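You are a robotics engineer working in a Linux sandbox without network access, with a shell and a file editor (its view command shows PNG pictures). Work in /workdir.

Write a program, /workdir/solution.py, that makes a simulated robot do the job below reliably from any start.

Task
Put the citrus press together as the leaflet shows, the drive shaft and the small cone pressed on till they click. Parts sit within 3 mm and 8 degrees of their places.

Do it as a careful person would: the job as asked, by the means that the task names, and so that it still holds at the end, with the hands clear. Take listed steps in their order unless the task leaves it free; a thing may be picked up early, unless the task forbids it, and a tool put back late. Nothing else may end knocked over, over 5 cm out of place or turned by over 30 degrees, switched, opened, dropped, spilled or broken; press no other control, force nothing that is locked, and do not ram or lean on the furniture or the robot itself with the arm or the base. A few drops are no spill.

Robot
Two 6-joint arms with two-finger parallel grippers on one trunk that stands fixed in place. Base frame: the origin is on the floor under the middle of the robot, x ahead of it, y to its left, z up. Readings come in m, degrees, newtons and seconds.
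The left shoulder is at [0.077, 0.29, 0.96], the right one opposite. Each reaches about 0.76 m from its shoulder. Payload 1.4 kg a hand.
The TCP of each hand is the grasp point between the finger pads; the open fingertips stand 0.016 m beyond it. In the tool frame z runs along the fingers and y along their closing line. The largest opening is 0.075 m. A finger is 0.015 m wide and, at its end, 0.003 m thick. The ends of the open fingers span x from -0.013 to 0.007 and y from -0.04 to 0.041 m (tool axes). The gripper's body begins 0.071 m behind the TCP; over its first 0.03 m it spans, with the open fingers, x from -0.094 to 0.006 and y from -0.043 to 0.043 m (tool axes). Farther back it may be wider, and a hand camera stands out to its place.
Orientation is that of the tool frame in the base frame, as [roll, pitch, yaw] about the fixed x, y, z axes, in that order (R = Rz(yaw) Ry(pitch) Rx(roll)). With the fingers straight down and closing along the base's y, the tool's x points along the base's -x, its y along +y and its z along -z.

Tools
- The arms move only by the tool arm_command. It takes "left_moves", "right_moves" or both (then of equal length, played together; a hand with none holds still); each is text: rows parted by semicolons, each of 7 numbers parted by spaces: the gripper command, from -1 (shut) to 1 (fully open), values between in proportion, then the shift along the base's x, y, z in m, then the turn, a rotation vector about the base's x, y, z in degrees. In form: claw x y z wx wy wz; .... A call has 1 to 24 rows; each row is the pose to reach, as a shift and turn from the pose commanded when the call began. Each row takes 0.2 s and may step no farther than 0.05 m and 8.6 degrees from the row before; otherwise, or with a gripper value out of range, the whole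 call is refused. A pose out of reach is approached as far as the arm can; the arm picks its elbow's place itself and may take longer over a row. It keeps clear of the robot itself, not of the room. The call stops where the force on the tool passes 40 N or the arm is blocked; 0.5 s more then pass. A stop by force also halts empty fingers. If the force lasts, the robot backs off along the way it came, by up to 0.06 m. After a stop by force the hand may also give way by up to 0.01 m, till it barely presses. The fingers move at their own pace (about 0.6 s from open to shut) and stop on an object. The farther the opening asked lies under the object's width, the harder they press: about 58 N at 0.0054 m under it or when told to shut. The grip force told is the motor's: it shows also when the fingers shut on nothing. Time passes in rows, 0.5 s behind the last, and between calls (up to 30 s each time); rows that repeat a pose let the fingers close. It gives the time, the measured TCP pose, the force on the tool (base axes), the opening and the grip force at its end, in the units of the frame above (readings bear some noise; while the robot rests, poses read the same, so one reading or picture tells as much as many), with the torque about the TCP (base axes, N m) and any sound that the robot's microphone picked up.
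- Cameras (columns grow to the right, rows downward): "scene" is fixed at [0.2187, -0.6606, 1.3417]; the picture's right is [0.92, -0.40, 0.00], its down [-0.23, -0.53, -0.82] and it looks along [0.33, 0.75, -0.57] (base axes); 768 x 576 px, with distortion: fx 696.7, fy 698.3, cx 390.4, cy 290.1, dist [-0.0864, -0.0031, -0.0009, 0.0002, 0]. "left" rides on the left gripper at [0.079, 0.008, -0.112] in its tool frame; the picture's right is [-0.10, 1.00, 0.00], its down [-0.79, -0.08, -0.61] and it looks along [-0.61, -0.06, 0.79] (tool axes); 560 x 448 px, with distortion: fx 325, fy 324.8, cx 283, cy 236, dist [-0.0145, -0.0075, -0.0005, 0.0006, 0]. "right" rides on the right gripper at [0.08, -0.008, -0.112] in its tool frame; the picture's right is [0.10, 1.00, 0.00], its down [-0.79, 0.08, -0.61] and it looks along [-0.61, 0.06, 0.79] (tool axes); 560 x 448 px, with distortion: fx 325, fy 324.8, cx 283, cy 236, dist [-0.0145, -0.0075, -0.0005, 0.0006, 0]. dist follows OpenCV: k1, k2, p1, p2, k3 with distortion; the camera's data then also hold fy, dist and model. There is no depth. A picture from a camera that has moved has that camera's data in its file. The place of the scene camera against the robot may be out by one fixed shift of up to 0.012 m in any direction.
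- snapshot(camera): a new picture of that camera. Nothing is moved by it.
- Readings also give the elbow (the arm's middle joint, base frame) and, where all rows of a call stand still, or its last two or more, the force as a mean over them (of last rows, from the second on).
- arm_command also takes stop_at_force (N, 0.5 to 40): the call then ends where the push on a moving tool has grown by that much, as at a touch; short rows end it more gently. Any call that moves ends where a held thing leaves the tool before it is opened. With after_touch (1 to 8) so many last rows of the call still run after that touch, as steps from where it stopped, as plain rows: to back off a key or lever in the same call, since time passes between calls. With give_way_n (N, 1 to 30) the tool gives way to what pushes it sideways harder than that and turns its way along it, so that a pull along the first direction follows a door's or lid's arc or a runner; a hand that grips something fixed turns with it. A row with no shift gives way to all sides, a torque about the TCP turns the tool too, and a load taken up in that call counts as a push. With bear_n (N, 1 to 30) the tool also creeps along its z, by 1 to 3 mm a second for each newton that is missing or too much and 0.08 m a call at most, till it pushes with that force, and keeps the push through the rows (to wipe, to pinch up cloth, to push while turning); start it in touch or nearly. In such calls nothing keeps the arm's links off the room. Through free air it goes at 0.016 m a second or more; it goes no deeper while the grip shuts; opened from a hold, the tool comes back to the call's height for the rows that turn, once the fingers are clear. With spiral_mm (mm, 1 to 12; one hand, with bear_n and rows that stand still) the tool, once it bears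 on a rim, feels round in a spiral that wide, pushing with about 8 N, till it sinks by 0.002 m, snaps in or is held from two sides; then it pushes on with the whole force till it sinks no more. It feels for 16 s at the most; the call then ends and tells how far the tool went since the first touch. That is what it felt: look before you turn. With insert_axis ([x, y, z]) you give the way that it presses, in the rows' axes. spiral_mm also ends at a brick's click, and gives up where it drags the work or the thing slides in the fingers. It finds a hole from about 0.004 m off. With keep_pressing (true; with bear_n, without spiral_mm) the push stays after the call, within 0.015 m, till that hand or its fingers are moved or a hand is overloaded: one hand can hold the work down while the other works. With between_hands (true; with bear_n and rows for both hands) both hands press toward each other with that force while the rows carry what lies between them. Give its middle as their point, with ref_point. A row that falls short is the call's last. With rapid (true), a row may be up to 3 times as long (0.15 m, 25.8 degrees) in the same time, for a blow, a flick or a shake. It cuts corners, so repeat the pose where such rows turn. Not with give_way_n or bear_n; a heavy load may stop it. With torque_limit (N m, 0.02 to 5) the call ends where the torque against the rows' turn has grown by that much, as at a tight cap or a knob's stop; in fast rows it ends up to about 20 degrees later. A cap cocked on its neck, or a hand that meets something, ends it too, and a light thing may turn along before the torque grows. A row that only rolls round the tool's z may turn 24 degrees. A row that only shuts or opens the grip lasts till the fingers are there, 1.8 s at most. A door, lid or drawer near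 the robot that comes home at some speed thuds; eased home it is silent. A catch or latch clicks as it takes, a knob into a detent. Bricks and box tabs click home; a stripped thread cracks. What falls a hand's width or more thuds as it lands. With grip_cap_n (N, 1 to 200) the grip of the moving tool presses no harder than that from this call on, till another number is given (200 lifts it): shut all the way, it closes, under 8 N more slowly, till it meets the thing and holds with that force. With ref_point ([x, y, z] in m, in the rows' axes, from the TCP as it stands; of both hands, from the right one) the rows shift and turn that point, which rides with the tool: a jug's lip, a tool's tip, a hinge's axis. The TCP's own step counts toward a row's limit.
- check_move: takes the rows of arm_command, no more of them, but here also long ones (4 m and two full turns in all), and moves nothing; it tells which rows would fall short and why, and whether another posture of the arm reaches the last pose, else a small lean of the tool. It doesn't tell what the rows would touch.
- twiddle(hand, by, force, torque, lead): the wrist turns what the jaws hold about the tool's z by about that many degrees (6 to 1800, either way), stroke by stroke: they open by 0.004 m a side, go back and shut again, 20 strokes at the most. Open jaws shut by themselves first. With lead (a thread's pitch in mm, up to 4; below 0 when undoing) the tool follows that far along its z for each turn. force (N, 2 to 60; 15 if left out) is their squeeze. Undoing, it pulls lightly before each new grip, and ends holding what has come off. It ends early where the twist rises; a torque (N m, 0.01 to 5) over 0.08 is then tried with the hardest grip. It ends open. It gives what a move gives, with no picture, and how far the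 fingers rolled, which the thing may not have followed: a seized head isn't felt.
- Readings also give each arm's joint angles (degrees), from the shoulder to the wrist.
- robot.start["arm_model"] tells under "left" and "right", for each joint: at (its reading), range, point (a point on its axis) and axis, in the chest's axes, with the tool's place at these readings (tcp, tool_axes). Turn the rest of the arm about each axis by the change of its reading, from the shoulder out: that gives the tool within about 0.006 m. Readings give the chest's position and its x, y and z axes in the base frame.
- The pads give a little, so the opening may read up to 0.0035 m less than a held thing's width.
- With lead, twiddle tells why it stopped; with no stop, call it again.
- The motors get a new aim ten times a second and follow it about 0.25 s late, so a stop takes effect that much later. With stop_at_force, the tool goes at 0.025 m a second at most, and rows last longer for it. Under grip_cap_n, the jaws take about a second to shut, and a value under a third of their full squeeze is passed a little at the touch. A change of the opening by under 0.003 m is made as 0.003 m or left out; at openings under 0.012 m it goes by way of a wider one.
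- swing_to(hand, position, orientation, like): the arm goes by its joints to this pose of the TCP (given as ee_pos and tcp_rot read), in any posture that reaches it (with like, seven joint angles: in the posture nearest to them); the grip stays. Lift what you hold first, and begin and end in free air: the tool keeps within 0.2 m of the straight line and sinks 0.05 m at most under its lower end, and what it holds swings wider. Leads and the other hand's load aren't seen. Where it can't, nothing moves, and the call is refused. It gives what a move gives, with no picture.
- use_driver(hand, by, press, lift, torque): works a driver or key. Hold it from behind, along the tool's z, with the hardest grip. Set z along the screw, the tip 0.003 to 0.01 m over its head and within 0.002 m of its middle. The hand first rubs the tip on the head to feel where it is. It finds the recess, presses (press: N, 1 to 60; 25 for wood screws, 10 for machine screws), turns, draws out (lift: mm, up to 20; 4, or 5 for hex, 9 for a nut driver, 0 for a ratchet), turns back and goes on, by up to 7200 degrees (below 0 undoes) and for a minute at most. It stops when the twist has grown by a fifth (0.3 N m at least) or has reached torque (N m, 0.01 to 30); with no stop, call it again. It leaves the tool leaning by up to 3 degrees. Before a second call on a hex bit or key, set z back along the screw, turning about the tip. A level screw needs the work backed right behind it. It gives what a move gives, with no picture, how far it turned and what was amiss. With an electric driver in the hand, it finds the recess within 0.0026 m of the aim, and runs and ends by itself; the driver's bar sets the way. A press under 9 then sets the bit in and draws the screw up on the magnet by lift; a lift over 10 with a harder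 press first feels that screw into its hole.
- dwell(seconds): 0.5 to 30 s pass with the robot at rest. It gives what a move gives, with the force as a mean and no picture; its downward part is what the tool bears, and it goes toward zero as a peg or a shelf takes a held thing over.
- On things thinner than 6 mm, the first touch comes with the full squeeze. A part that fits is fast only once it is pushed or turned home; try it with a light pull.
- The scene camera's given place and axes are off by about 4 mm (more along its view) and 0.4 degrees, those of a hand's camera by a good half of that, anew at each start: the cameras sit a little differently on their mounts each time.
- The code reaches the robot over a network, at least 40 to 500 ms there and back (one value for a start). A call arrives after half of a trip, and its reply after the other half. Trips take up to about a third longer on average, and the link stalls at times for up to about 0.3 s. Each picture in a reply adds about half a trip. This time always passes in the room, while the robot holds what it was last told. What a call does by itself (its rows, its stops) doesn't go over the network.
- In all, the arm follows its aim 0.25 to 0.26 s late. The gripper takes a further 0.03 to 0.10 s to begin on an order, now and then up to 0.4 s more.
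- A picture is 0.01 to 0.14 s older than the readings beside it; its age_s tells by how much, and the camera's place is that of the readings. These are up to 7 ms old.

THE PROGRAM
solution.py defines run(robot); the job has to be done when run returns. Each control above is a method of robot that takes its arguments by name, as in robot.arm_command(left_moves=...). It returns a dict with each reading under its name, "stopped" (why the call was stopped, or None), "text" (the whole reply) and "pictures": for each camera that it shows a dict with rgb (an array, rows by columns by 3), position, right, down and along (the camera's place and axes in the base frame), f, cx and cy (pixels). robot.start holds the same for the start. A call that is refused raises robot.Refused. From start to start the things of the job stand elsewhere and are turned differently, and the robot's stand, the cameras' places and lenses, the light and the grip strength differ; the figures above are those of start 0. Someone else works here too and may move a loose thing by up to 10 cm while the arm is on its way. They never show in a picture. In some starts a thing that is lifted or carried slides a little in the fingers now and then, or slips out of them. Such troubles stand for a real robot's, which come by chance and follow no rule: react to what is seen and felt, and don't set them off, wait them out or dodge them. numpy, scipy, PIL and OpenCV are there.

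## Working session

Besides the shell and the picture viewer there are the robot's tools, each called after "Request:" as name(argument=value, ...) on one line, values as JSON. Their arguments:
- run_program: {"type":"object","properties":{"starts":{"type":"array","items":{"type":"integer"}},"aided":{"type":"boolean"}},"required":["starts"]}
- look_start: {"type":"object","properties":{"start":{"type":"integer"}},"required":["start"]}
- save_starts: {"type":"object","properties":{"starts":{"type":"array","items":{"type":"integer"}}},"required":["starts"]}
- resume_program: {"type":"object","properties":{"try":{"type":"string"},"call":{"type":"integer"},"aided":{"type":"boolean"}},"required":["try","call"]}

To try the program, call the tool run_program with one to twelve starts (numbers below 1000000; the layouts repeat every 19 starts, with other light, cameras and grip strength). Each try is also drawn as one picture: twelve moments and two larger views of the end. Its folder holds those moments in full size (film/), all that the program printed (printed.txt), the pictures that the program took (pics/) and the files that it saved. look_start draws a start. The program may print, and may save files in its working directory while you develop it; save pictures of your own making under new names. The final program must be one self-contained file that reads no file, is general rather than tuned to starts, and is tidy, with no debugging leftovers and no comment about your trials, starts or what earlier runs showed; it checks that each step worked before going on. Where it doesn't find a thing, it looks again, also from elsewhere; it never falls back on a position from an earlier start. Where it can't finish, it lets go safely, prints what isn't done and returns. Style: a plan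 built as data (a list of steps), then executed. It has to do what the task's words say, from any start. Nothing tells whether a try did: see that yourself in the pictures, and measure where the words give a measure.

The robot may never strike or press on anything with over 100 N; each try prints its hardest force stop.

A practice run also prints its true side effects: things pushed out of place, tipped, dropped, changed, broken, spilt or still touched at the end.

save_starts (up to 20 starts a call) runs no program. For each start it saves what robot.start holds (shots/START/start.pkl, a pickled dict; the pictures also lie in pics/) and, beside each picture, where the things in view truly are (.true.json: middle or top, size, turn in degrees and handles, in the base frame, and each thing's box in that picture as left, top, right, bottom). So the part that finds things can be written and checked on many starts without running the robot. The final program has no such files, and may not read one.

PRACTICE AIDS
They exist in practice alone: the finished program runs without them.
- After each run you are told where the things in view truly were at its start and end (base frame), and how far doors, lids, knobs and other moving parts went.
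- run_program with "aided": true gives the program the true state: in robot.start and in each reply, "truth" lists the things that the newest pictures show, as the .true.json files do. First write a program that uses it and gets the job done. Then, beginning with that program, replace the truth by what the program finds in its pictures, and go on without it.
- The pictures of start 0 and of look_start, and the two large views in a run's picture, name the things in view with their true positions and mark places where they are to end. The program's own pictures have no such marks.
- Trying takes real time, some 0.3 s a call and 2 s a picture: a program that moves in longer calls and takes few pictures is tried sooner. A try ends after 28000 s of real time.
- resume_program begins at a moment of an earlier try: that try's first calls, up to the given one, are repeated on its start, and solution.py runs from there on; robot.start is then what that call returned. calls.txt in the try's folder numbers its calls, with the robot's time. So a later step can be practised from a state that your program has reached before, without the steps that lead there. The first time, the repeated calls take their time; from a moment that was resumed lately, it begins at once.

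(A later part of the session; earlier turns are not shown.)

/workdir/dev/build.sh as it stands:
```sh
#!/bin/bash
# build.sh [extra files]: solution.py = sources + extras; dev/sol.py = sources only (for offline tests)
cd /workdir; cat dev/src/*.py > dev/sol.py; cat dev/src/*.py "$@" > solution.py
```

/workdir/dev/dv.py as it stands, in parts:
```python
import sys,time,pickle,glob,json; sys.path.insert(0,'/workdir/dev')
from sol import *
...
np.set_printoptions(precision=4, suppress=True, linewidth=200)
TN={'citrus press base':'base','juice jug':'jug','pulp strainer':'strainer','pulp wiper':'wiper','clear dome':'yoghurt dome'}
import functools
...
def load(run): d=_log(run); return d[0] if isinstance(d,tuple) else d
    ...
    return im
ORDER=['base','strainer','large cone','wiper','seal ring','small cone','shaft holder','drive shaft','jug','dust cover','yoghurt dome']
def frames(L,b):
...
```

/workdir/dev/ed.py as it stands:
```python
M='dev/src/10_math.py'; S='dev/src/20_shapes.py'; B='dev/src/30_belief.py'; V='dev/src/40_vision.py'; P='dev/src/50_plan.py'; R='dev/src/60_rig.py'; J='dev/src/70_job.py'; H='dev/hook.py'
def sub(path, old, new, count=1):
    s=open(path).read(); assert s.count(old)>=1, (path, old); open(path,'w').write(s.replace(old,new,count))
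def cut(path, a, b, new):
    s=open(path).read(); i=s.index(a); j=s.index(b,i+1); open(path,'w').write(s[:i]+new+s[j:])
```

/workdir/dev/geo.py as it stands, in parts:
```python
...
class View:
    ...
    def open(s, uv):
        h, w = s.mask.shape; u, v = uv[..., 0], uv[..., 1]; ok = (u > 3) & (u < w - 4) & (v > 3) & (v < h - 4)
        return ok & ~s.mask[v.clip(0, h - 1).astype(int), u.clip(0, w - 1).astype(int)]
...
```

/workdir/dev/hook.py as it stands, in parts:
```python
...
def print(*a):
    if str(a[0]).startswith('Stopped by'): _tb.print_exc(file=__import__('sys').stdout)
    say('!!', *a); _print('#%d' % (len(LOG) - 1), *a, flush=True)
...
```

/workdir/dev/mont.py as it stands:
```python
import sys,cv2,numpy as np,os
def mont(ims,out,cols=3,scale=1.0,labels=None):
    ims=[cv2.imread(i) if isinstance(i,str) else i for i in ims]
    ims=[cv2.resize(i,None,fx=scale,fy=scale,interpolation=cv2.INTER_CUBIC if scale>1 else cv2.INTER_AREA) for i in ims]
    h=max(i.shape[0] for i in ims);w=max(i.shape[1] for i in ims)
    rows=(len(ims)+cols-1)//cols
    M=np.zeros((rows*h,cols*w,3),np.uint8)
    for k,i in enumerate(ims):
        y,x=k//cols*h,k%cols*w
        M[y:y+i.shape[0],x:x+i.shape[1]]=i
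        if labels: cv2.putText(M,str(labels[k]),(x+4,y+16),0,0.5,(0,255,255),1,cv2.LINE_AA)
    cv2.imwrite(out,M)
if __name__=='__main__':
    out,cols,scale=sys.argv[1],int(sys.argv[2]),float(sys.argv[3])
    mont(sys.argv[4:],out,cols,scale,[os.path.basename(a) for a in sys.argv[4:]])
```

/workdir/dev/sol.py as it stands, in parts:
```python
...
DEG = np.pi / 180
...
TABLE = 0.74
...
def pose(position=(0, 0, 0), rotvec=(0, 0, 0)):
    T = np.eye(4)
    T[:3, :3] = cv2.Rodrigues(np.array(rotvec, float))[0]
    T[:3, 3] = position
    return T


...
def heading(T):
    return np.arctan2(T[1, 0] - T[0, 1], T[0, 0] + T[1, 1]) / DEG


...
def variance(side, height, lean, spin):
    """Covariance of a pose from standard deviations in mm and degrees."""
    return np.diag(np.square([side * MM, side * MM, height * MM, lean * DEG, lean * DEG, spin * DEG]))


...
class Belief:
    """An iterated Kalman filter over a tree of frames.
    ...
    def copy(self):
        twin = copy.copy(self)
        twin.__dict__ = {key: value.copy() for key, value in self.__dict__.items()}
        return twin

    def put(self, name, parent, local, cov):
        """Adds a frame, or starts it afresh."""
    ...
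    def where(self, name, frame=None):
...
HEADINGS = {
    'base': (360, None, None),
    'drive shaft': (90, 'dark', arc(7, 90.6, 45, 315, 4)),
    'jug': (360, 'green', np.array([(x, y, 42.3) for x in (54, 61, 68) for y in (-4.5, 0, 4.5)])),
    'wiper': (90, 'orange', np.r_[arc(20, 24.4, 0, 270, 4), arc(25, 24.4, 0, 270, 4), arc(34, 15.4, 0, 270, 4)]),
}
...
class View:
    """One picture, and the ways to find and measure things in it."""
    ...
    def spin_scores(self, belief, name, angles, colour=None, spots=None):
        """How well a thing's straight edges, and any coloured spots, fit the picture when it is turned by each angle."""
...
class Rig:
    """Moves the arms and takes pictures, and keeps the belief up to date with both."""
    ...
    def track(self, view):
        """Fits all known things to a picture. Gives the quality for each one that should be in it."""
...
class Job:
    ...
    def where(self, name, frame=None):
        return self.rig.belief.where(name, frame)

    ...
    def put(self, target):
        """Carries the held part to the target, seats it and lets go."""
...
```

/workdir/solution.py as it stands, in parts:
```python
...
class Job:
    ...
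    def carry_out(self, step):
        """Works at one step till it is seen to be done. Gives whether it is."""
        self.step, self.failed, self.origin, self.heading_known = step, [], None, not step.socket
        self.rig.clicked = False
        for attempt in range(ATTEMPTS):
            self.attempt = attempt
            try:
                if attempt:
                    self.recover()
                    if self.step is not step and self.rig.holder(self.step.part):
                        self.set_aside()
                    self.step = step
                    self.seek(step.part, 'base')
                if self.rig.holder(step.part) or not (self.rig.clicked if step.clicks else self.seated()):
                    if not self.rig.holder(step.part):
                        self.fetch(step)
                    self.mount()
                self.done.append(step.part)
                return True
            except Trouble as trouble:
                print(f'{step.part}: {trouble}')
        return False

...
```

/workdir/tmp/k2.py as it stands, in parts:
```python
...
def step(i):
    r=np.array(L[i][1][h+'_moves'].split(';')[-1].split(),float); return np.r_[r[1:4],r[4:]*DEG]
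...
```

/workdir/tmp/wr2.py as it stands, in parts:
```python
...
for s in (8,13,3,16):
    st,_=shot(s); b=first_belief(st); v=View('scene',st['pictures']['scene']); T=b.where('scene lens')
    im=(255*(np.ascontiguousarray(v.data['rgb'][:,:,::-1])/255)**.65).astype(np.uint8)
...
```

View /workdir/tmp/a.png

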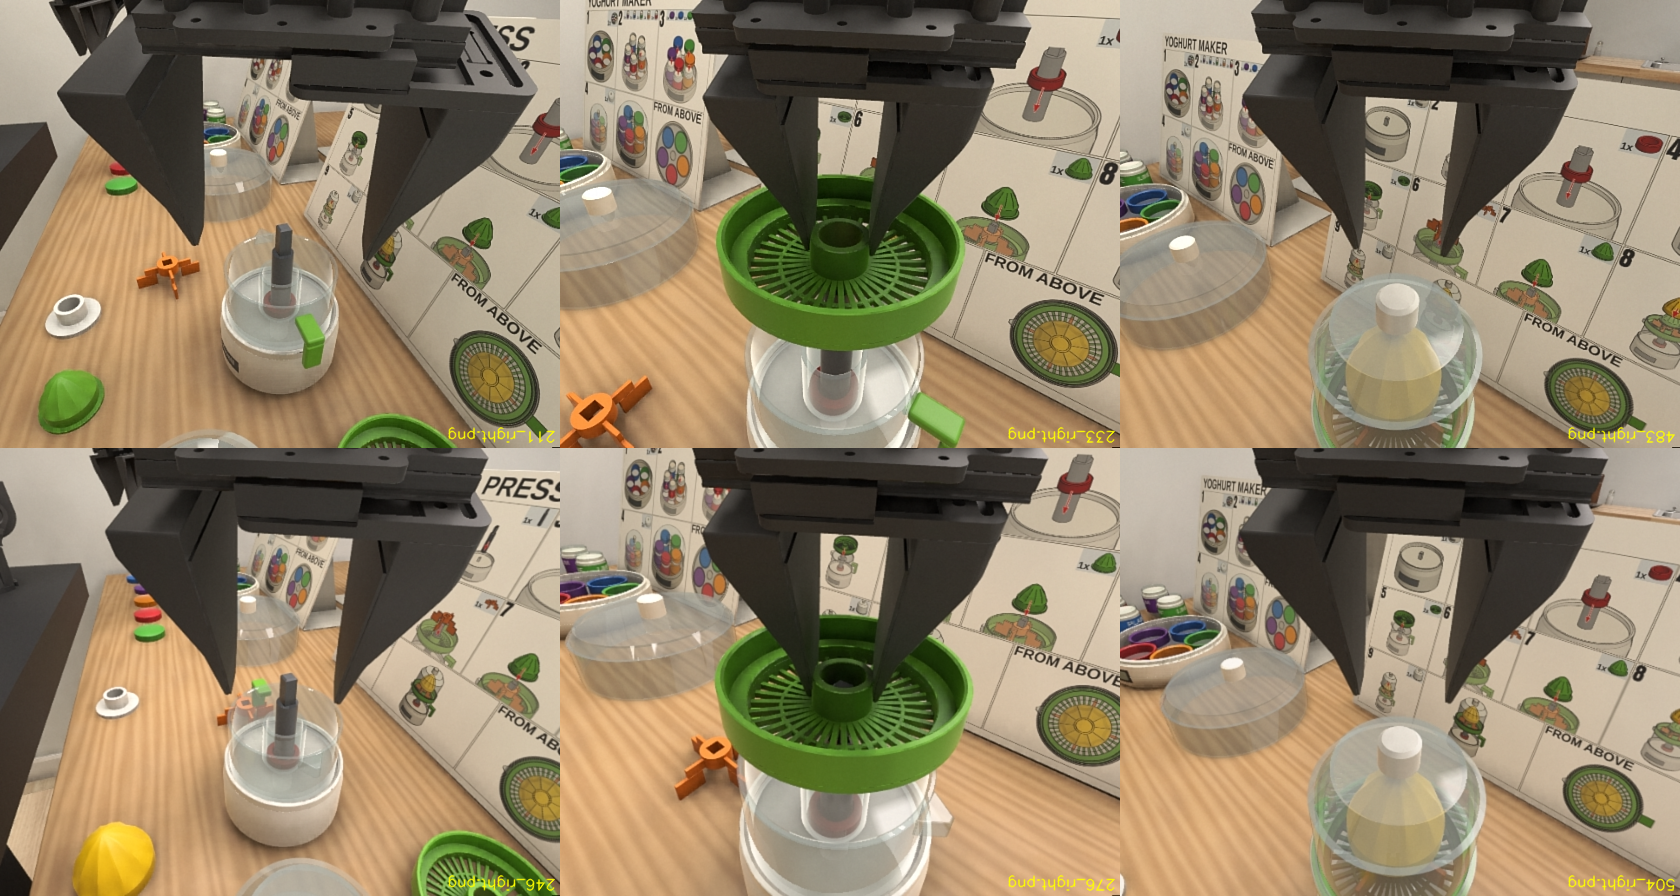

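```bash
cd /workdir && sed -n 60,100p dev/src/40_vision.py && sed -n 355,375p dev/src/40_vision.py && sed -n 1,117p dev/src/30_belief.py
```

```text
class View:
    """One picture, and the ways to find and measure things in it."""

    def __init__(self, camera, picture):
        self.camera, self.lens, self.data = camera, camera + ' lens', picture
        rgb = picture['rgb'].astype(np.float32)
        self.image = cv2.GaussianBlur(rgb, (0, 0), 0.6)
        soft = cv2.GaussianBlur(rgb, (0, 0), 1.0)
        self.gx, self.gy = cv2.Sobel(soft, -1, 1, 0, scale=0.125), cv2.Sobel(soft, -1, 0, 1, scale=0.125)
        logs = np.log(self.image + 8)
        self.tone = np.dstack([logs[..., 0] - logs[..., 1], logs[..., 1] - logs[..., 2], logs.mean(2)])
        wood = self.likeness(self.tone, 'wood') > 0.7
        self.tone[..., 2] -= np.median(self.tone[..., 2][wood]) if wood.sum() > 2000 else 4.8

    @staticmethod
    def likeness(tone, colour):
        a, b, spread_a, spread_b, darkest, brightest = COLOURS[colour]
        gap = ((tone[..., 0] - a) / spread_a) ** 2 + ((tone[..., 1] - b) / spread_b) ** 2
        gap += ((tone[..., 2] - tone[..., 2].clip(darkest, brightest)) / 0.12) ** 2
        return 1 / (1 + (gap / 2) ** 2)

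    def pixel(self, points):
        depth = np.maximum(points[..., 2], 1e-3)
        x, y = points[..., 0] / depth, points[..., 1] / depth
        k1, k2, p1, p2 = self.data['dist'][:4]
        r2 = np.minimum(x * x + y * y, 2)
        gain = 1 + k1 * r2 + k2 * r2 * r2
        return np.stack([self.data['f'] * (x * gain + 2 * p1 * x * y + p2 * (r2 + 2 * x * x)) + self.data['cx'],
                         self.data['fy'] * (y * gain + p1 * (r2 + 2 * y * y) + 2 * p2 * x * y) + self.data['cy']], -1)

    @staticmethod
    def sample(image, pixels):
        at = pixels.reshape(len(pixels), -1, 2).astype(np.float32)
        values = cv2.remap(image, at[..., 0], at[..., 1], cv2.INTER_CUBIC, borderMode=cv2.BORDER_REPLICATE)
        return values.reshape(*pixels.shape[:-1], -1)

    def framed(self, pixels):
        return ((pixels > 3) & (pixels < np.array(self.image.shape[1::-1]) - 4)).all(-1)


def read_pose(reading, hand):
    return pose(reading[hand + '_ee_pos'], Rotation.from_euler('xyz', reading[hand + '_tcp_rot'], degrees=True).as_rotvec())


def first_belief(start):
    belief = Belief()
    for camera, picture in start['pictures'].items():
        axes = np.array([picture['right'], picture['down'], picture['along']]).T
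        lens = pose(picture['position'], Rotation.from_matrix(axes).as_rotvec())
        if camera in SIDE:
            tcp = read_pose(start, camera)
            belief.add_arm(camera, tcp, start[camera + '_grip_width'])
            belief.put(camera + ' lens', camera, inverse(tcp) @ lens, variance(2.2, 2.2, 0.2, 0.2))
        else:
            belief.put(camera + ' lens', None, lens, variance(7, 8, 0.4, 0.4))
    return belief


# ---------------------------------------------------------------- what is known, and how well

JOINT_ERRORS = np.array([0.8, 1.2, 1.2, 2.5, 2.5, 2.5, 0.08]) * DEG
SWING_PLAY = 0.21 * DEG
PINCH = pose((0.002, 0, 0.01))
SAG = variance(2.5, 2.5, 0.5, 0.5)


class Belief:
    """An iterated Kalman filter over a tree of frames.

    Each frame has a pose in its parent's frame and six error terms. The root of an arm has seven
    instead: the offsets of its joints and the play of the first one.
    """

    def __init__(self):
        self.parent, self.local, self.slot = {}, {}, {}
        self.joints, self.slack, self.opening = {}, {}, {}
        self.cov = np.zeros((0, 0))

    def copy(self):
        twin = copy.copy(self)
        twin.__dict__ = {key: value.copy() for key, value in self.__dict__.items()}
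        return twin

    def put(self, name, parent, local, cov):
        """Adds a frame, or starts it afresh."""
        if name not in self.slot:
            self.slot[name] = slice(len(self.cov), len(self.cov) + len(cov))
            self.cov = np.pad(self.cov, (0, len(cov)))
        slot = self.slot[name]
        self.parent[name], self.local[name] = parent, local
        self.cov[slot] = self.cov[:, slot] = 0
        self.cov[slot, slot] = cov

    def forget(self, name):
        self.parent.pop(name, None)

    def knows(self, name):
        return name in self.parent and (self.parent[name] is None or self.knows(self.parent[name]))

    def loosen(self, name, cov):
        self.cov[self.slot[name], self.slot[name]] += cov

    def add_arm(self, hand, tcp, opening):
        self.put(hand + ' arm', None, np.r_[np.zeros(6), SWING_PLAY], np.diag(JOINT_ERRORS ** 2))
        self.put(hand, hand + ' arm', np.eye(4), SAG)
        self.joints[hand], self.slack[hand], self.opening[hand] = joints_for(hand, tcp), 0.0, opening

    def follow(self, hand, tcp, opening):
        """Takes in new readings. The part of the error that depends on the posture fades with the motion."""
        joints = joints_for(hand, tcp)
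        step = joints - self.joints[hand]
        self.opening[hand] = opening
        if np.abs(step).max() < 0.02:
            return
        slack = np.clip(self.slack[hand] - step[0] / 0.3, -0.5, 0.5)
        kept = np.exp(-0.5 * step @ step / 50 ** 2)
        slot = self.slot[hand]
        self.cov[slot] *= kept
        self.cov[:, slot] *= kept
        self.loosen(hand, SAG * (1 - kept ** 2) + variance(0.25 + 0.4 * abs(slack - self.slack[hand]), 0.25, 0.06, 0.1))
        rest = offset(self.local[hand]) * kept
        self.local[hand], self.joints[hand], self.slack[hand] = pose(rest[:3], rest[3:]), joints, slack

    def joint_errors(self, hand):
        errors = self.local[hand + ' arm'] / DEG
        return errors[:6] + np.eye(6)[0] * errors[6] * self.slack[hand]

    def reading_for(self, hand, tcp):
        """The joint readings at which the TCP truly has this pose."""
        return joints_for(hand, tcp @ inverse(self.local[hand])) - self.joint_errors(hand)

    def tcp_at(self, hand, joints):
        return link_poses(hand, joints + self.joint_errors(hand))[-1] @ self.local[hand]

    def linearised(self, name):
        """A frame's pose in the room and how each error term moves it."""
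        slope = np.zeros((6, len(self.cov)))
        if name is None:
            return np.eye(4), slope
        if name.endswith(' arm'):
            hand = name.split()[0]
            links = link_poses(hand, self.joints[hand] + self.joint_errors(hand))
            twists = joint_twists(hand, links)
            slope[:, self.slot[name]] = np.r_[twists, twists[:1] * self.slack[hand]].T
            return links[-1], slope
        T, slope = self.linearised(self.parent[name])
        T = T @ self.local[name]
        slope[:, self.slot[name]] += adjoint(T)
        return T, slope

    def relative(self, name, frame):
        """The pose of name in frame, and how the error terms move it in its own axes."""
        (T, slope), (origin, origin_slope) = self.linearised(name), self.linearised(frame)
        return inverse(origin) @ T, adjoint(inverse(T)) @ (slope - origin_slope)

    def where(self, name, frame=None):
        if frame:
            return inverse(self.where(frame)) @ self.where(name)
        if name in SIDE:
            return self.tcp_at(name, self.joints[name])
        if name and name not in self.parent:
            raise Trouble(f'the {name} is not where it was')
        return self.where(self.parent[name]) @ self.local[name] if name else np.eye(4)

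    def doubt(self, name, frame):
        slope = self.relative(name, frame)[1]
        return slope @ self.cov @ slope.T

    def attach(self, name, parent):
        """Lets a frame ride with another parent from now on."""
        local, slope = self.relative(name, parent)
        change = np.eye(len(self.cov))
        change[self.slot[name]] = slope
        self.parent[name], self.local[name], self.cov = parent, local, change @ self.cov @ change.T
```

```bash
cd /workdir && cat > tmp/jh.py <<'EOF'
import sys; sys.path.insert(0,'/workdir/dev')
from dv import *
ims=[]
for run,pic,base,yaw,marks in (('025_start178','211_right',(.431,-.024),-89,{'shaft holder':(.234,.071),'small cone':(.247,-.028),'yoghurt dome':(.435,.305)}),
                               ('025_start179','246_right',(.371,-.076),92.5,{'shaft holder':(.217,.122),'large cone':(.223,-.098),'yoghurt dome':(.435,.255)})):
    f=f'/workdir/runs/{run}/pics/{pic}'; d=json.load(open(f+'.json')); d['rgb']=cv2.imread(f+'.png')[:,:,::-1]
    v=View('scene',d); b=Belief()
    b.put('scene lens',None,pose(d['position'],Rotation.from_matrix(np.array([d['right'],d['down'],d['along']]).T).as_rotvec()),variance(12,12,4,4))
    b.put('base',None,pose([*base,TABLE],Z*yaw*DEG),variance(.5,.1,.1,.1))
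    b.put('drive shaft','base',pose(.05*Z),variance(.2,.2,.2,1)); b.put('jug','base',pose(.05*Z),variance(.7,.7,.7,1))
    for n,p in marks.items(): b.put(n,None,pose([*p,TABLE]),variance(.7,.1,.1,5))
    r=Rig.__new__(Rig); r.belief=b; seen=r.track(v); b=r.belief
    a=np.arange(-30,30.1,1); sc=v.spin_scores(b,'jug',a,*HEADINGS['jug'][1:])
    print(run,{k:round(q,2) for k,q in seen.items()},'jug in base',b.where('jug','base')[:3,3]*1000,'heading vs true base %.1f'%(heading(b.where('jug','base'))+a[sc.argmax()]),'score %.0f'%sc.max())
EOF
python tmp/jh.py
```

```text
025_start178 {'base': np.float64(0.95), 'jug': np.float64(1.03), 'shaft holder': np.float64(1.17), 'drive shaft': np.float64(0.98), 'small cone': np.float64(1.09), 'yoghurt dome': np.float64(0.54)} jug in base [-0.9365 -0.3069 50.0128] heading vs true base -0.4 score 57
025_start179 {'base': np.float64(1.01), 'jug': np.float64(0.97), 'shaft holder': np.float64(1.12), 'large cone': np.float64(1.12), 'drive shaft': np.float64(1.0), 'yoghurt dome': np.float64(0.51)} jug in base [ 0.6261  0.2038 50.4842] heading vs true base -1.1 score 35
```

```bash
cd /workdir && for s in 165 166 169 161; do echo $s: $(ls runs/025_start$s/pics | grep png | sed 's/.png//;s/_left/l/;s/_right/r/;s/_scene/s/' | tr '\n' ' '); done
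```

```text
165: 000l 000r 000s 004l 008r 012l 017r 021r 034r 038r 041l 044r 068r 073r 082l 088l 096l 100l 102l 104r 117l 119r 140l 145l 148l 156l 162l 174l 208l 212r 214r 217r 225r 228r 231r 242r 266r 270r 274r 280r 283r 288r 324r 328l 332l 340l 342l 344r 347l 351l 367l 370r 404l 406l 408r 411l 414l 438l 441r 457l 459l 461r 465l 467l 505l 509l 513l 519l 523l 536r 540r 546r 551r 555r 586r 588r 593r 601r 605r 614r 632r
166: 000l 000r 000s 004l 008r 012r 018r 033r 037r 040r 080r 083r 086r 094r 097r 100r 103l 117r 120l 154r 158l 161l 169l 175l 188l 220l 224r 227r 232r 239r 243r 247r 260r 296r 299l 302l 308l 311l 316l 331l 334l 338l 346l 348l 350r 353l 357l 383l 387l 391l 395l 398l 400l 403l 408l 413l 418l 424l 437l 439l 442l 450l 453l 462l 489l
169: 000l 000r 000s 004l 008r 012l 018r 025r 039r 043r 045r 077r 081r 090l 099r 102r 108r 111r 112r 115l 127r 129l 143r 148r 150l 199r 202l 205l 209l 216l 220l 233l 256l 260r 262r 266r 272r 276r 278r 288r 303r 306r 310r 316r 319r 324r 339r 342r 346r 354r 356r 358l 361r 365r 402r 408l 413l 420l 423l 428l 443l 446r 449r 454r 458r 466r 492r
161: 000l 000r 000s 004l 008r 013l 017l 030l 033l 036l 079l 085r 088r 096r 100r 103r 106l 125r 127l 147r 151l 156l 163l 171l 177l 190l 225l 228r 231r 238r 242r 247r 250r 256r 280r 282l 309r 314r 319r 326r 331r 335r 361r 365l 368l 375l 377l 379r 383l 387l 404l 407l 412l 419l 423l 426l 453l 456l 461l 468l 471l 482l 503l
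```

```bash
cd /workdir && python - <<'EOF'
import sys,cv2,glob; sys.path.insert(0,'dev')
from mont import mont
items=[(165,k) for k in (344,347,351,367,370,404,408,414,441,461,467,505)]+[(166,k) for k in (391,395,398,400,403,408)]+[(169,k) for k in (81,90,99,102,108,111)]
ims=[cv2.imread(glob.glob(f'runs/025_start{s}/pics/{k:03d}_*.png')[0])[::-1,::-1].copy() for s,k in items]
mont(ims,'tmp/a.png',6,.56,[f'{s} {k}' for s,k in items])
EOF
```

```text
(no output)
```

View /workdir/tmp/a.png

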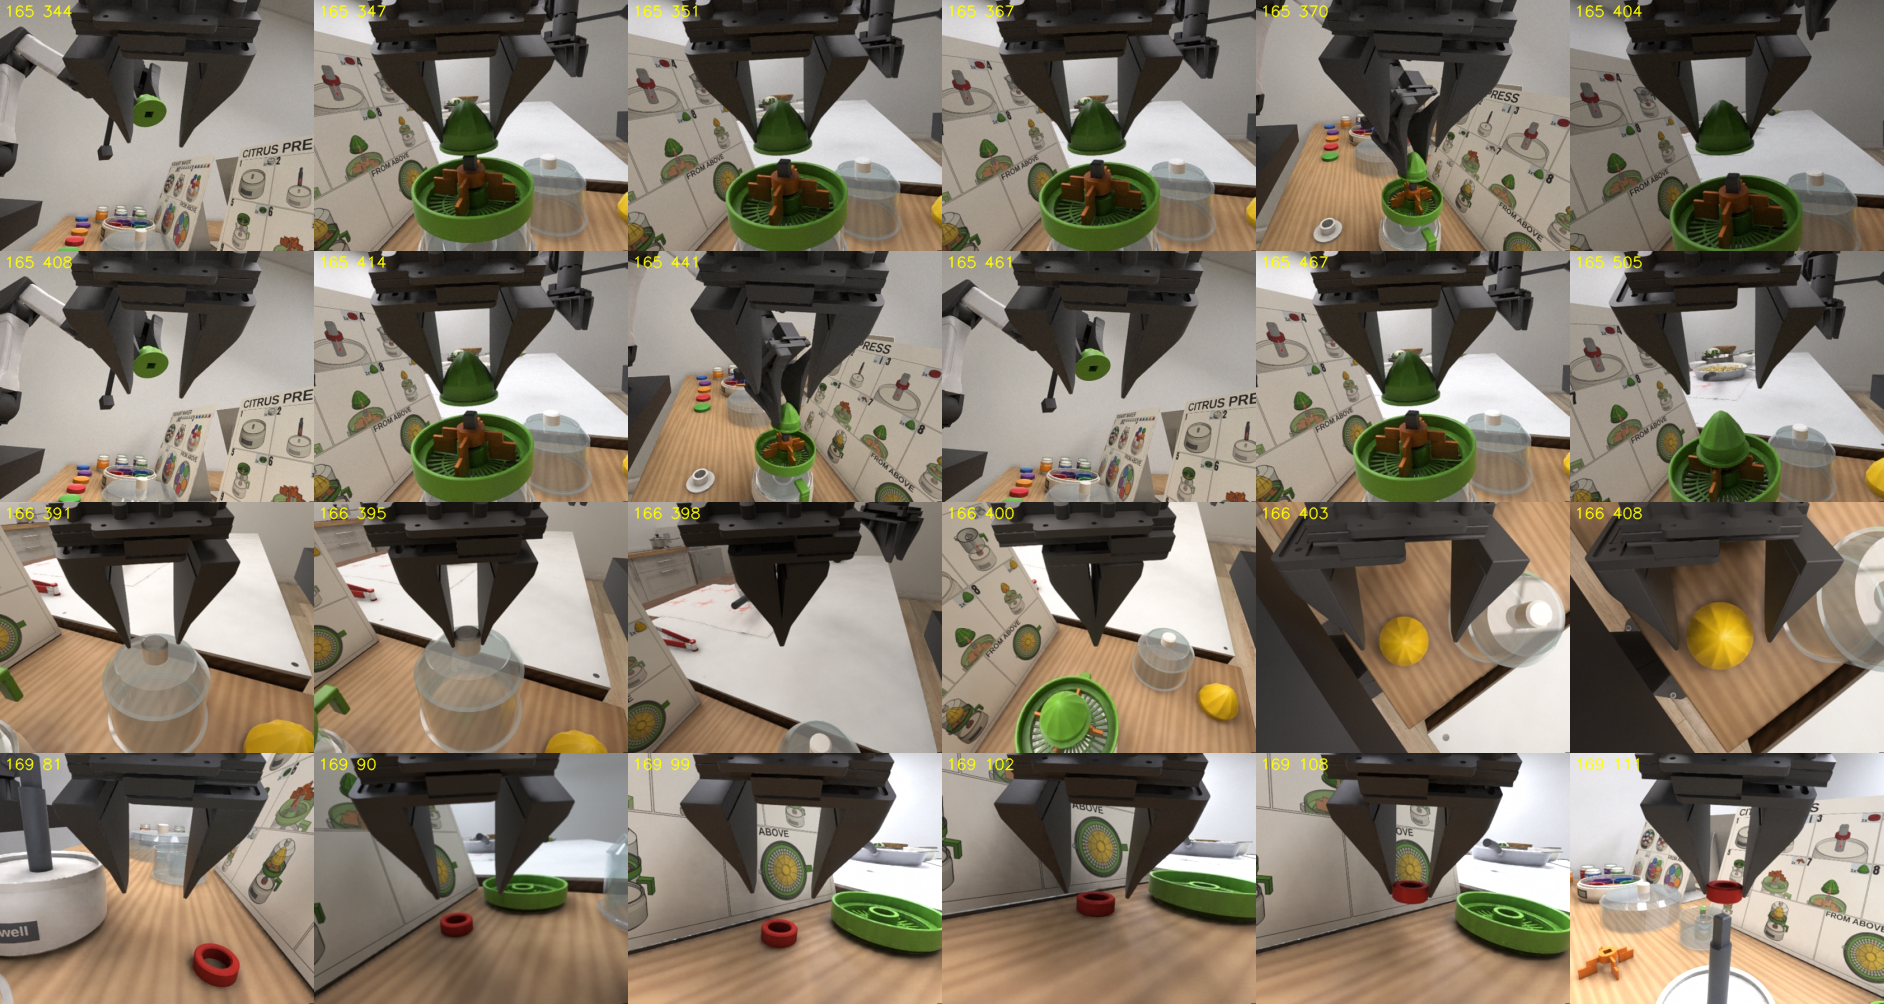

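```bash
cd /workdir && PYTHONPATH=dev python - <<'EOF'
from ed import *
sub(J, "print(f'{step.part}: {trouble}')", "print(f'{self.step.part}: {trouble}')")
EOF
dev/build.sh dev/hook.py && python -c "import ast;ast.parse(open('solution.py').read());print('ok')"
```

```text
ok
```

Request:
run_program(starts=[165,184], aided=false)

```text
start 165: the program ran to its end; ended at 742 s after 458 calls; force stops 0; side effects: none; picture: runs/026_start165/film.png
truly, at the start (base frame, m): citrus press base middle [0.417, -0.027, 0.772], turned -88.0 degrees; seal ring middle [0.326, -0.032, 0.745], turned -168.0 degrees; juice jug middle [0.479, 0.13, 0.766], turned 50.0 degrees; pulp strainer middle [0.467, -0.178, 0.752], turned 91.0 degrees; pulp wiper middle [0.274, 0.16, 0.753], turned -5.0 degrees; large cone middle [0.219, -0.178, 0.765], turned 81.0 degrees; dust cover middle [0.346, -0.16, 0.787], turned -91.0 degrees; drive shaft middle [0.278, 0.053, 0.79], turned -63.0 degrees; small cone middle [0.232, -0.031, 0.759], turned 98.0 degrees; shaft holder middle [0.278, 0.053, 0.751], turned -63.0 degrees; clear dome middle [0.435, 0.305, 0.782], turned -90.0 degrees; green jar lid middle [0.265, 0.38, 0.746], turned -90.0 degrees; leaflet middle [0.619, -0.015, 0.885], turned -90.0 degrees
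truly, at the end (base frame, m): citrus press base middle [0.418, -0.028, 0.772], turned -90.0 degrees; seal ring middle [0.418, -0.028, 0.795], turned 168.0 degrees; juice jug middle [0.418, -0.034, 0.816], turned -91.0 degrees; pulp strainer middle [0.417, -0.028, 0.847], turned 105.0 degrees; pulp wiper middle [0.419, -0.028, 0.855], turned -91.0 degrees; large cone middle [0.419, -0.028, 0.896], turned -129.0 degrees; dust cover middle [0.416, -0.028, 0.899], turned -77.0 degrees; drive shaft middle [0.418, -0.028, 0.836], turned -91.0 degrees; small cone middle [0.418, -0.028, 0.887], turned 179.0 degrees; red jar lid middle [0.265, 0.47, 0.746], turned -90.0 degrees; green jar lid middle [0.265, 0.38, 0.746], turned -90.0 degrees; orange jar lid middle [0.265, 0.56, 0.746], turned -90.0 degrees; yoghurt maker middle [0.43, 0.525, 0.766], turned -90.0 degrees; clear dome middle [0.435, 0.305, 0.782], turned -90.0 degrees; blue yoghurt jar middle [0.41, 0.685, 0.773], turned -90.0 degrees; leaflet middle [0.619, 0.525, 0.885], turned -90.0 degrees
#458 The citrus press is together.

start 184: the program ran to its end; ended at 938 s after 536 calls; force stops 0; side effects: none; picture: runs/026_start184/film.png
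truly, at the start (base frame, m): citrus press base middle [0.417, -0.027, 0.772], turned -88.0 degrees; seal ring middle [0.326, -0.032, 0.745], turned -168.0 degrees; juice jug middle [0.479, 0.13, 0.766], turned 50.0 degrees; pulp strainer middle [0.467, -0.178, 0.752], turned 91.0 degrees; pulp wiper middle [0.274, 0.16, 0.753], turned -5.0 degrees; large cone middle [0.219, -0.178, 0.765], turned 81.0 degrees; dust cover middle [0.346, -0.16, 0.787], turned -91.0 degrees; drive shaft middle [0.278, 0.053, 0.79], turned -63.0 degrees; small cone middle [0.232, -0.031, 0.759], turned 98.0 degrees; shaft holder middle [0.278, 0.053, 0.751], turned -63.0 degrees; clear dome middle [0.435, 0.305, 0.782], turned -90.0 degrees; leaflet middle [0.619, -0.015, 0.885], turned -90.0 degrees; green jar lid middle [0.265, 0.38, 0.746], turned -90.0 degrees; red jar lid middle [0.265, 0.47, 0.746], turned -90.0 degrees
truly, at the end (base frame, m): citrus press base middle [0.417, -0.03, 0.772], turned -89.0 degrees; seal ring middle [0.417, -0.029, 0.795], turned 178.0 degrees; juice jug middle [0.417, -0.036, 0.816], turned -89.0 degrees; pulp strainer middle [0.416, -0.031, 0.847], turned 106.0 degrees; pulp wiper middle [0.417, -0.03, 0.855], turned -89.0 degrees; large cone middle [0.416, -0.03, 0.896], turned 97.0 degrees; dust cover middle [0.415, -0.031, 0.899], turned -76.0 degrees; drive shaft middle [0.417, -0.03, 0.836], turned -90.0 degrees; small cone middle [0.417, -0.03, 0.887], turned -178.0 degrees; red jar lid middle [0.265, 0.47, 0.746], turned -90.0 degrees; green jar lid middle [0.265, 0.38, 0.746], turned -90.0 degrees; orange jar lid middle [0.265, 0.56, 0.746], turned -90.0 degrees; yoghurt maker middle [0.43, 0.525, 0.766], turned -90.0 degrees;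 clear dome middle [0.435, 0.305, 0.782], turned -90.0 degrees; blue yoghurt jar middle [0.41, 0.685, 0.773], turned -90.0 degrees; orange yoghurt jar middle [0.328, 0.73, 0.773], turned -90.0 degrees
#85 drive shaft: it does not find its way in
#435 large cone: it is not where it was
#536 The citrus press is together.
```

```bash
cd /workdir && sed -n '/DONE wipw/,/DONE cons/p' runs/026_start165/detail.txt | cut -c1-170; echo ------; sed -n '/SURVEY/,/DONE shad/p' runs/026_start184/detail.txt | cut -c1-170
```

```text
#276 DONE wipw in base: [ -0.3   0.2 100.5] tilt 0.3 head 89.9 t 432 real 515
#276 PICK small cone left cost 4.3 yaw -149 lean 43 stop None
#280  v41 l cons 0.94(7.9) conl 0.99(8.7) hols 0.91(7.6) covd 0.63(7.4)
#283  v42 l hols 0.83(0.8) cons 0.88(0.9) conl 0.99(1.1)
#290  v43 l cons 0.77(1.2) hols 0.92(0.4) conl 0.99(0.9)
#290    in hand [ 8.3 -0.1 21.1] lean 42.7 w 41.1 f 57.0
#292  v44 l cons 0.82(0.6)
#292    in hand [ 7.9 -0.  21.5] lean 42.5 w 41.1 f 56.8
#294  v45 r cons 1.08(5.7) domy 0.72(7.9)
#294   RESPIN small cone 10.4
#295   socket cons in left: [ 7.9 -0.1 21.5] tilt 137.3 head 160.7
#297  v46 l strs 0.86(3.8) wipw 0.80(3.9) cons 0.85(0.2) covd 0.81(4.3) basb 0.56(4.0) shad 0.60(3.8) conl 0.93(4.1) rins 0.31(3.9) jugj 1.01(3.9)
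#297    in hand [ 8.   0.  21.7] lean 43.1 w 41.1 f 57.0
#300   thread 27 True [ 0.8 26.6  0.2] z4
#301  v47 l strs 0.85(1.0) wipw 0.90(0.9) cons 0.89(0.1) covd 0.82(1.1) basb 0.57(0.8) shad 0.72(0.9) conl 0.95(1.3) jugj 0.76(0.9)
#301    in hand [ 8.   0.  21.8] lean 43.2 w 41.1 f 56.3
#306   thread 16 True [ 0.5 16.6  0.3] z-2
#311   thread 7 False [2.5 9.8 0.8] z-15
#312   WIGGLE [ -2.2   3.  -14.8   1.7   0.8  -0.1]
#316   thread 27 True [ 0.4 26.5  0.3] z5
#317  v48 l strs 0.86(0.4) wipw 0.98(0.5) cons 0.91(0.0) covd 0.84(0.7) basb 0.50(0.3) shad 0.75(0.4) conl 1.01(0.9) jugj 0.94(0.4)
#317    in hand [ 8.   0.  21.7] lean 43.3 w 41.1 f 56.8
#319  v49 r strs 0.99(3.4) wipw 0.95(3.4) basb 0.78(3.9) hols 1.17(3.2) cons 0.82(2.5) jugj 1.28(3.6) domy 1.02(3.0) rins 0.40(3.7) shad 0.41(3.7)
#325   thread 16 True [ 0.4 16.   0.2] z-2
#330   thread 7 False [ 2.1 10.5  0.9] z-17
#331   WIGGLE [-3.3  1.5 -7.1  1.   1.1  0.1]
#334   thread 3 True [0.3 2.8 0.2] z-2
#335   press 4 F [1.06, -1.3, 3.04] moved [ 0.3  0.9 -3.   0.2 -0.1  0. ]
#336   press 10 F [1.27, -1.15, 8.81] moved [-0.4  1.5 -5.   0.5  0.2 -0.2]
#337   press 16 F [-0.29, -0.95, 13.61] moved [-2.4  2.4 -7.2  1.1  0.9 -0.2]
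#338 l {} F [-0.2, -0.4, 17.1] w 0.0411 57.0 ['heard: snap']
#338   press 21 F [-0.56, -0.69, 17.56] moved [ -3.9   2.7 -11.    1.4   1.4  -0.4]
#339   home [ 0.8 -0.7  0.7]
#342  v50 l strs 0.79(1.6) cons 0.83(1.9) covd 0.88(0.7) wipw 0.64(1.6) conl 1.00(0.7)
#342 DONE cons in base: [  0.6  -0.  128. ] tilt 1.0 head 179.5 t 551 real 722
------
#6 SURVEY [ 198.3  532.5 -217.8  184.5] basb in None: [426.  -15.9 740.2] tilt 0.0 head -88.6 [] lead 40.329323 dome True
#6 PICK drive shaft right cost 1.4 yaw 55 lean 22 stop None
#8  v5 r basb 1.13(12.7) wipw 0.91(12.6) hols 1.05(12.9) jugj 1.00(11.6) shad 1.17(12.6) domy 0.92(12.6)
#11  v6 r hols 1.04(2.5) basb 1.01(2.6) rins 0.98(2.6) shad 1.09(2.4) jugj 0.96(2.2) wipw 1.20(2.3) domy 1.18(2.0)
#21   thread 35.0 True [ 0.8 35.3  0.1] z4
#23  v7 r hols 1.13(2.4) basb 1.10(2.0) wipw 1.12(1.6) jugj 1.05(2.0) shad 1.23(0.5) rins 0.98(1.8) domy 0.00(1.9)
#23    in hand [15.9  0.1 42.1] lean 23.0 w 16.7 f 57.4
#26  v8 r basb 0.40(0.0) strs 0.25(0.0) jugj 0.54(0.0) shad 1.17(0.3) domy 0.51(0.0)
#26   refit jug 1.08
#26    in hand [15.9  0.1 42.4] lean 23.2 w 16.7 f 56.9
#28  v9 l covd 0.67(10.0) rins 0.81(6.9) cons 1.00(8.6) conl 0.89(12.5) jugj 0.30(5.4) shad 0.72(8.9) basb 0.85(6.2) strs 0.69(9.6)
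#30   thread 28 True [ 0.3 28.4  0.3] z2
#31  v10 r basb 0.42(0.9) strs 0.34(1.0) jugj 1.11(1.2) shad 0.95(2.2) domy 0.51(0.8)
#31    in hand [14.7  0.3 45.5] lean 22.6 w 16.7 f 57.2
#33  v11 l basb 0.96(1.7) strs 0.71(2.1) covd 0.74(2.1) rins 0.83(1.8) jugj 0.45(1.9) conl 0.92(2.6) shad 1.02(1.7)
#39   thread 17 True [ 0.5 15.7  0.3] z-2
#45   thread 8 False [1.3 9.4 0.3] z-14
#46   WIGGLE [ -7.6  -5.5 -15.5  -1.4   1.8   0. ]
#50   thread 28 True [ 0.5 27.5  0.2] z5
#51  v12 r basb 0.66(5.9) strs 0.52(5.9) jugj 0.67(0.8) shad 1.18(2.8) domy 0.69(5.6)
#51    in hand [15.5  0.2 43.7] lean 24.5 w 16.7 f 56.8
#53  v13 l basb 1.03(1.7) strs 0.67(2.1) covd 0.67(2.3) rins 0.81(1.9) cons 1.02(2.1) conl 0.87(2.6) jugj 0.63(1.4) shad 0.61(4.1)
#59   thread 17 True [ 1.4 17.4  0.1] z-2
#62   thread 28 True [ 1.2 27.5  0.1] z4
#68   thread 17 True [ 1.3 15.   0.2] z-2
#72   thread 28 True [ 0.5 28.8  0.2] z4
#78   thread 17 True [ 0.2 17.5  0.4] z-2
#83   thread 8 False [ 2.9 11.1  0.7] z-15
#84   WIGGLE [ -4.2  -4.6 -15.   -1.7   1.1  -0.3]
#85 !! drive shaft: it does not find its way in
#90  v14 r basb 0.60(4.5) jugj 0.42(5.8) strs 1.00(3.6) shad 0.93(1.4) domy 0.32(8.4)
#90   refit jug 0.88
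#90    in hand [14.9  0.3 45.2] lean 22.8 w 16.7 f 56.8
#93  v15 r basb 1.05(0.8) strs 0.99(1.4) jugj 0.79(1.8) shad 0.98(0.3) domy 0.77(4.0)
#93    in hand [15.   0.3 44.9] lean 22.6 w 16.7 f 57.1
#94   thread 28 True [ 0.5 27.6  0.1] z-1
#95  v16 r basb 0.79(1.3) strs 0.96(1.3) jugj 0.91(1.9) shad 1.00(0.1) domy 0.81(1.9)
#95    in hand [15.1  0.3 44.8] lean 22.6 w 16.7 f 57.2
#99   thread 17 True [ 0.8 15.1  0.2] z-0
#102   thread 28 True [ 1.  29.   0.4] z5
#108   thread 17 True [ 1.  17.4  0.2] z-2
#112   thread 28 True [ 0.8 29.9  0.1] z5
#118   thread 17 True [ 2.  16.5  0.6] z0
#125   thread 8 False [2.1 9.9 0.7] z-16
#126   WIGGLE [-1.4 -2.8 -4.1 -0.7  0.3 -0.4]
#129   thread 3 True [1.9 5.5 0.3] z2
#130   press 4 F [0.43, 0.49, 1.26] moved [-0.8  0.6 -7.7  0.   0.3 -0. ]
#131   press 10 F [1.89, 1.56, 7.19] moved [-1.9  0.5 -9.3 -0.1  0.6  0. ]
#132   press 16 F [1.47, 1.67, 12.83] moved [ -3.1  -0.3 -11.5  -0.3   1.2   0.2]
#133   press 21 F [0.36, 0.4, 16.1] moved [ -4.2  -0.3 -13.   -0.4   1.7   0.4]
#134   press 26 F [1.82, 2.24, 20.02] moved [ -6.5  -1.1 -15.7  -0.6   2.2   0.4]
#135 r {} F [1.1, 2.0, 23.2] w 0.0167 57.3 ['heard: snap']
#135   press 31 F [1.97, 2.82, 24.1] moved [ -8.1  -1.5 -19.8  -0.8   2.6   0.6]
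#136   home [ 1.3 -4.1  0.9]
#139  v17 r basb 1.19(1.8) strs 1.12(1.5) shad 1.23(2.2) jugj 1.16(1.1) domy 0.95(1.6) wipw 1.21(0.9)
#139 DONE shad in base: [-0.2  0.4 49.1] tilt 0.1 head 87.5 t 248 real 279
```

```bash
cd /workdir && dev/build.sh && python -c "import solution; print('ok')" && diff solution.py dev/final_v11.py; cp solution.py dev/final_v12.py; rm -rf dev/src_v12; cp -r dev/src dev/src_v12; head -30 solution.py; grep -n -i "start [0-9]\|trial\b.*#\|debug\|TODO\|truth\|open(" solution.py
```

```text
ok
1926c1926
<                 print(f'{self.step.part}: {trouble}')
---
>                 print(f'{step.part}: {trouble}')
"""Puts the citrus press together as its leaflet shows.

The arms' readings are too coarse for the fits, so the program keeps a Kalman
filter of the arms' errors and the parts' poses, and feeds it by fitting edge
models of the parts to the pictures. PLAN lists the assembly steps; each one is
picked, set in its place and then checked by eye.
"""
import copy
import re
from collections import Counter
from contextlib import suppress
from dataclasses import dataclass, replace
from functools import cached_property
from itertools import product

import cv2
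import numpy as np
from scipy.spatial import ConvexHull
from scipy.spatial.transform import Rotation

MM = 0.001
DEG = np.pi / 180
X, Y, Z = np.eye(3)
TABLE = 0.74


class Trouble(Exception):
    """Something went otherwise than planned; the step is taken up again from what is seen then."""
```

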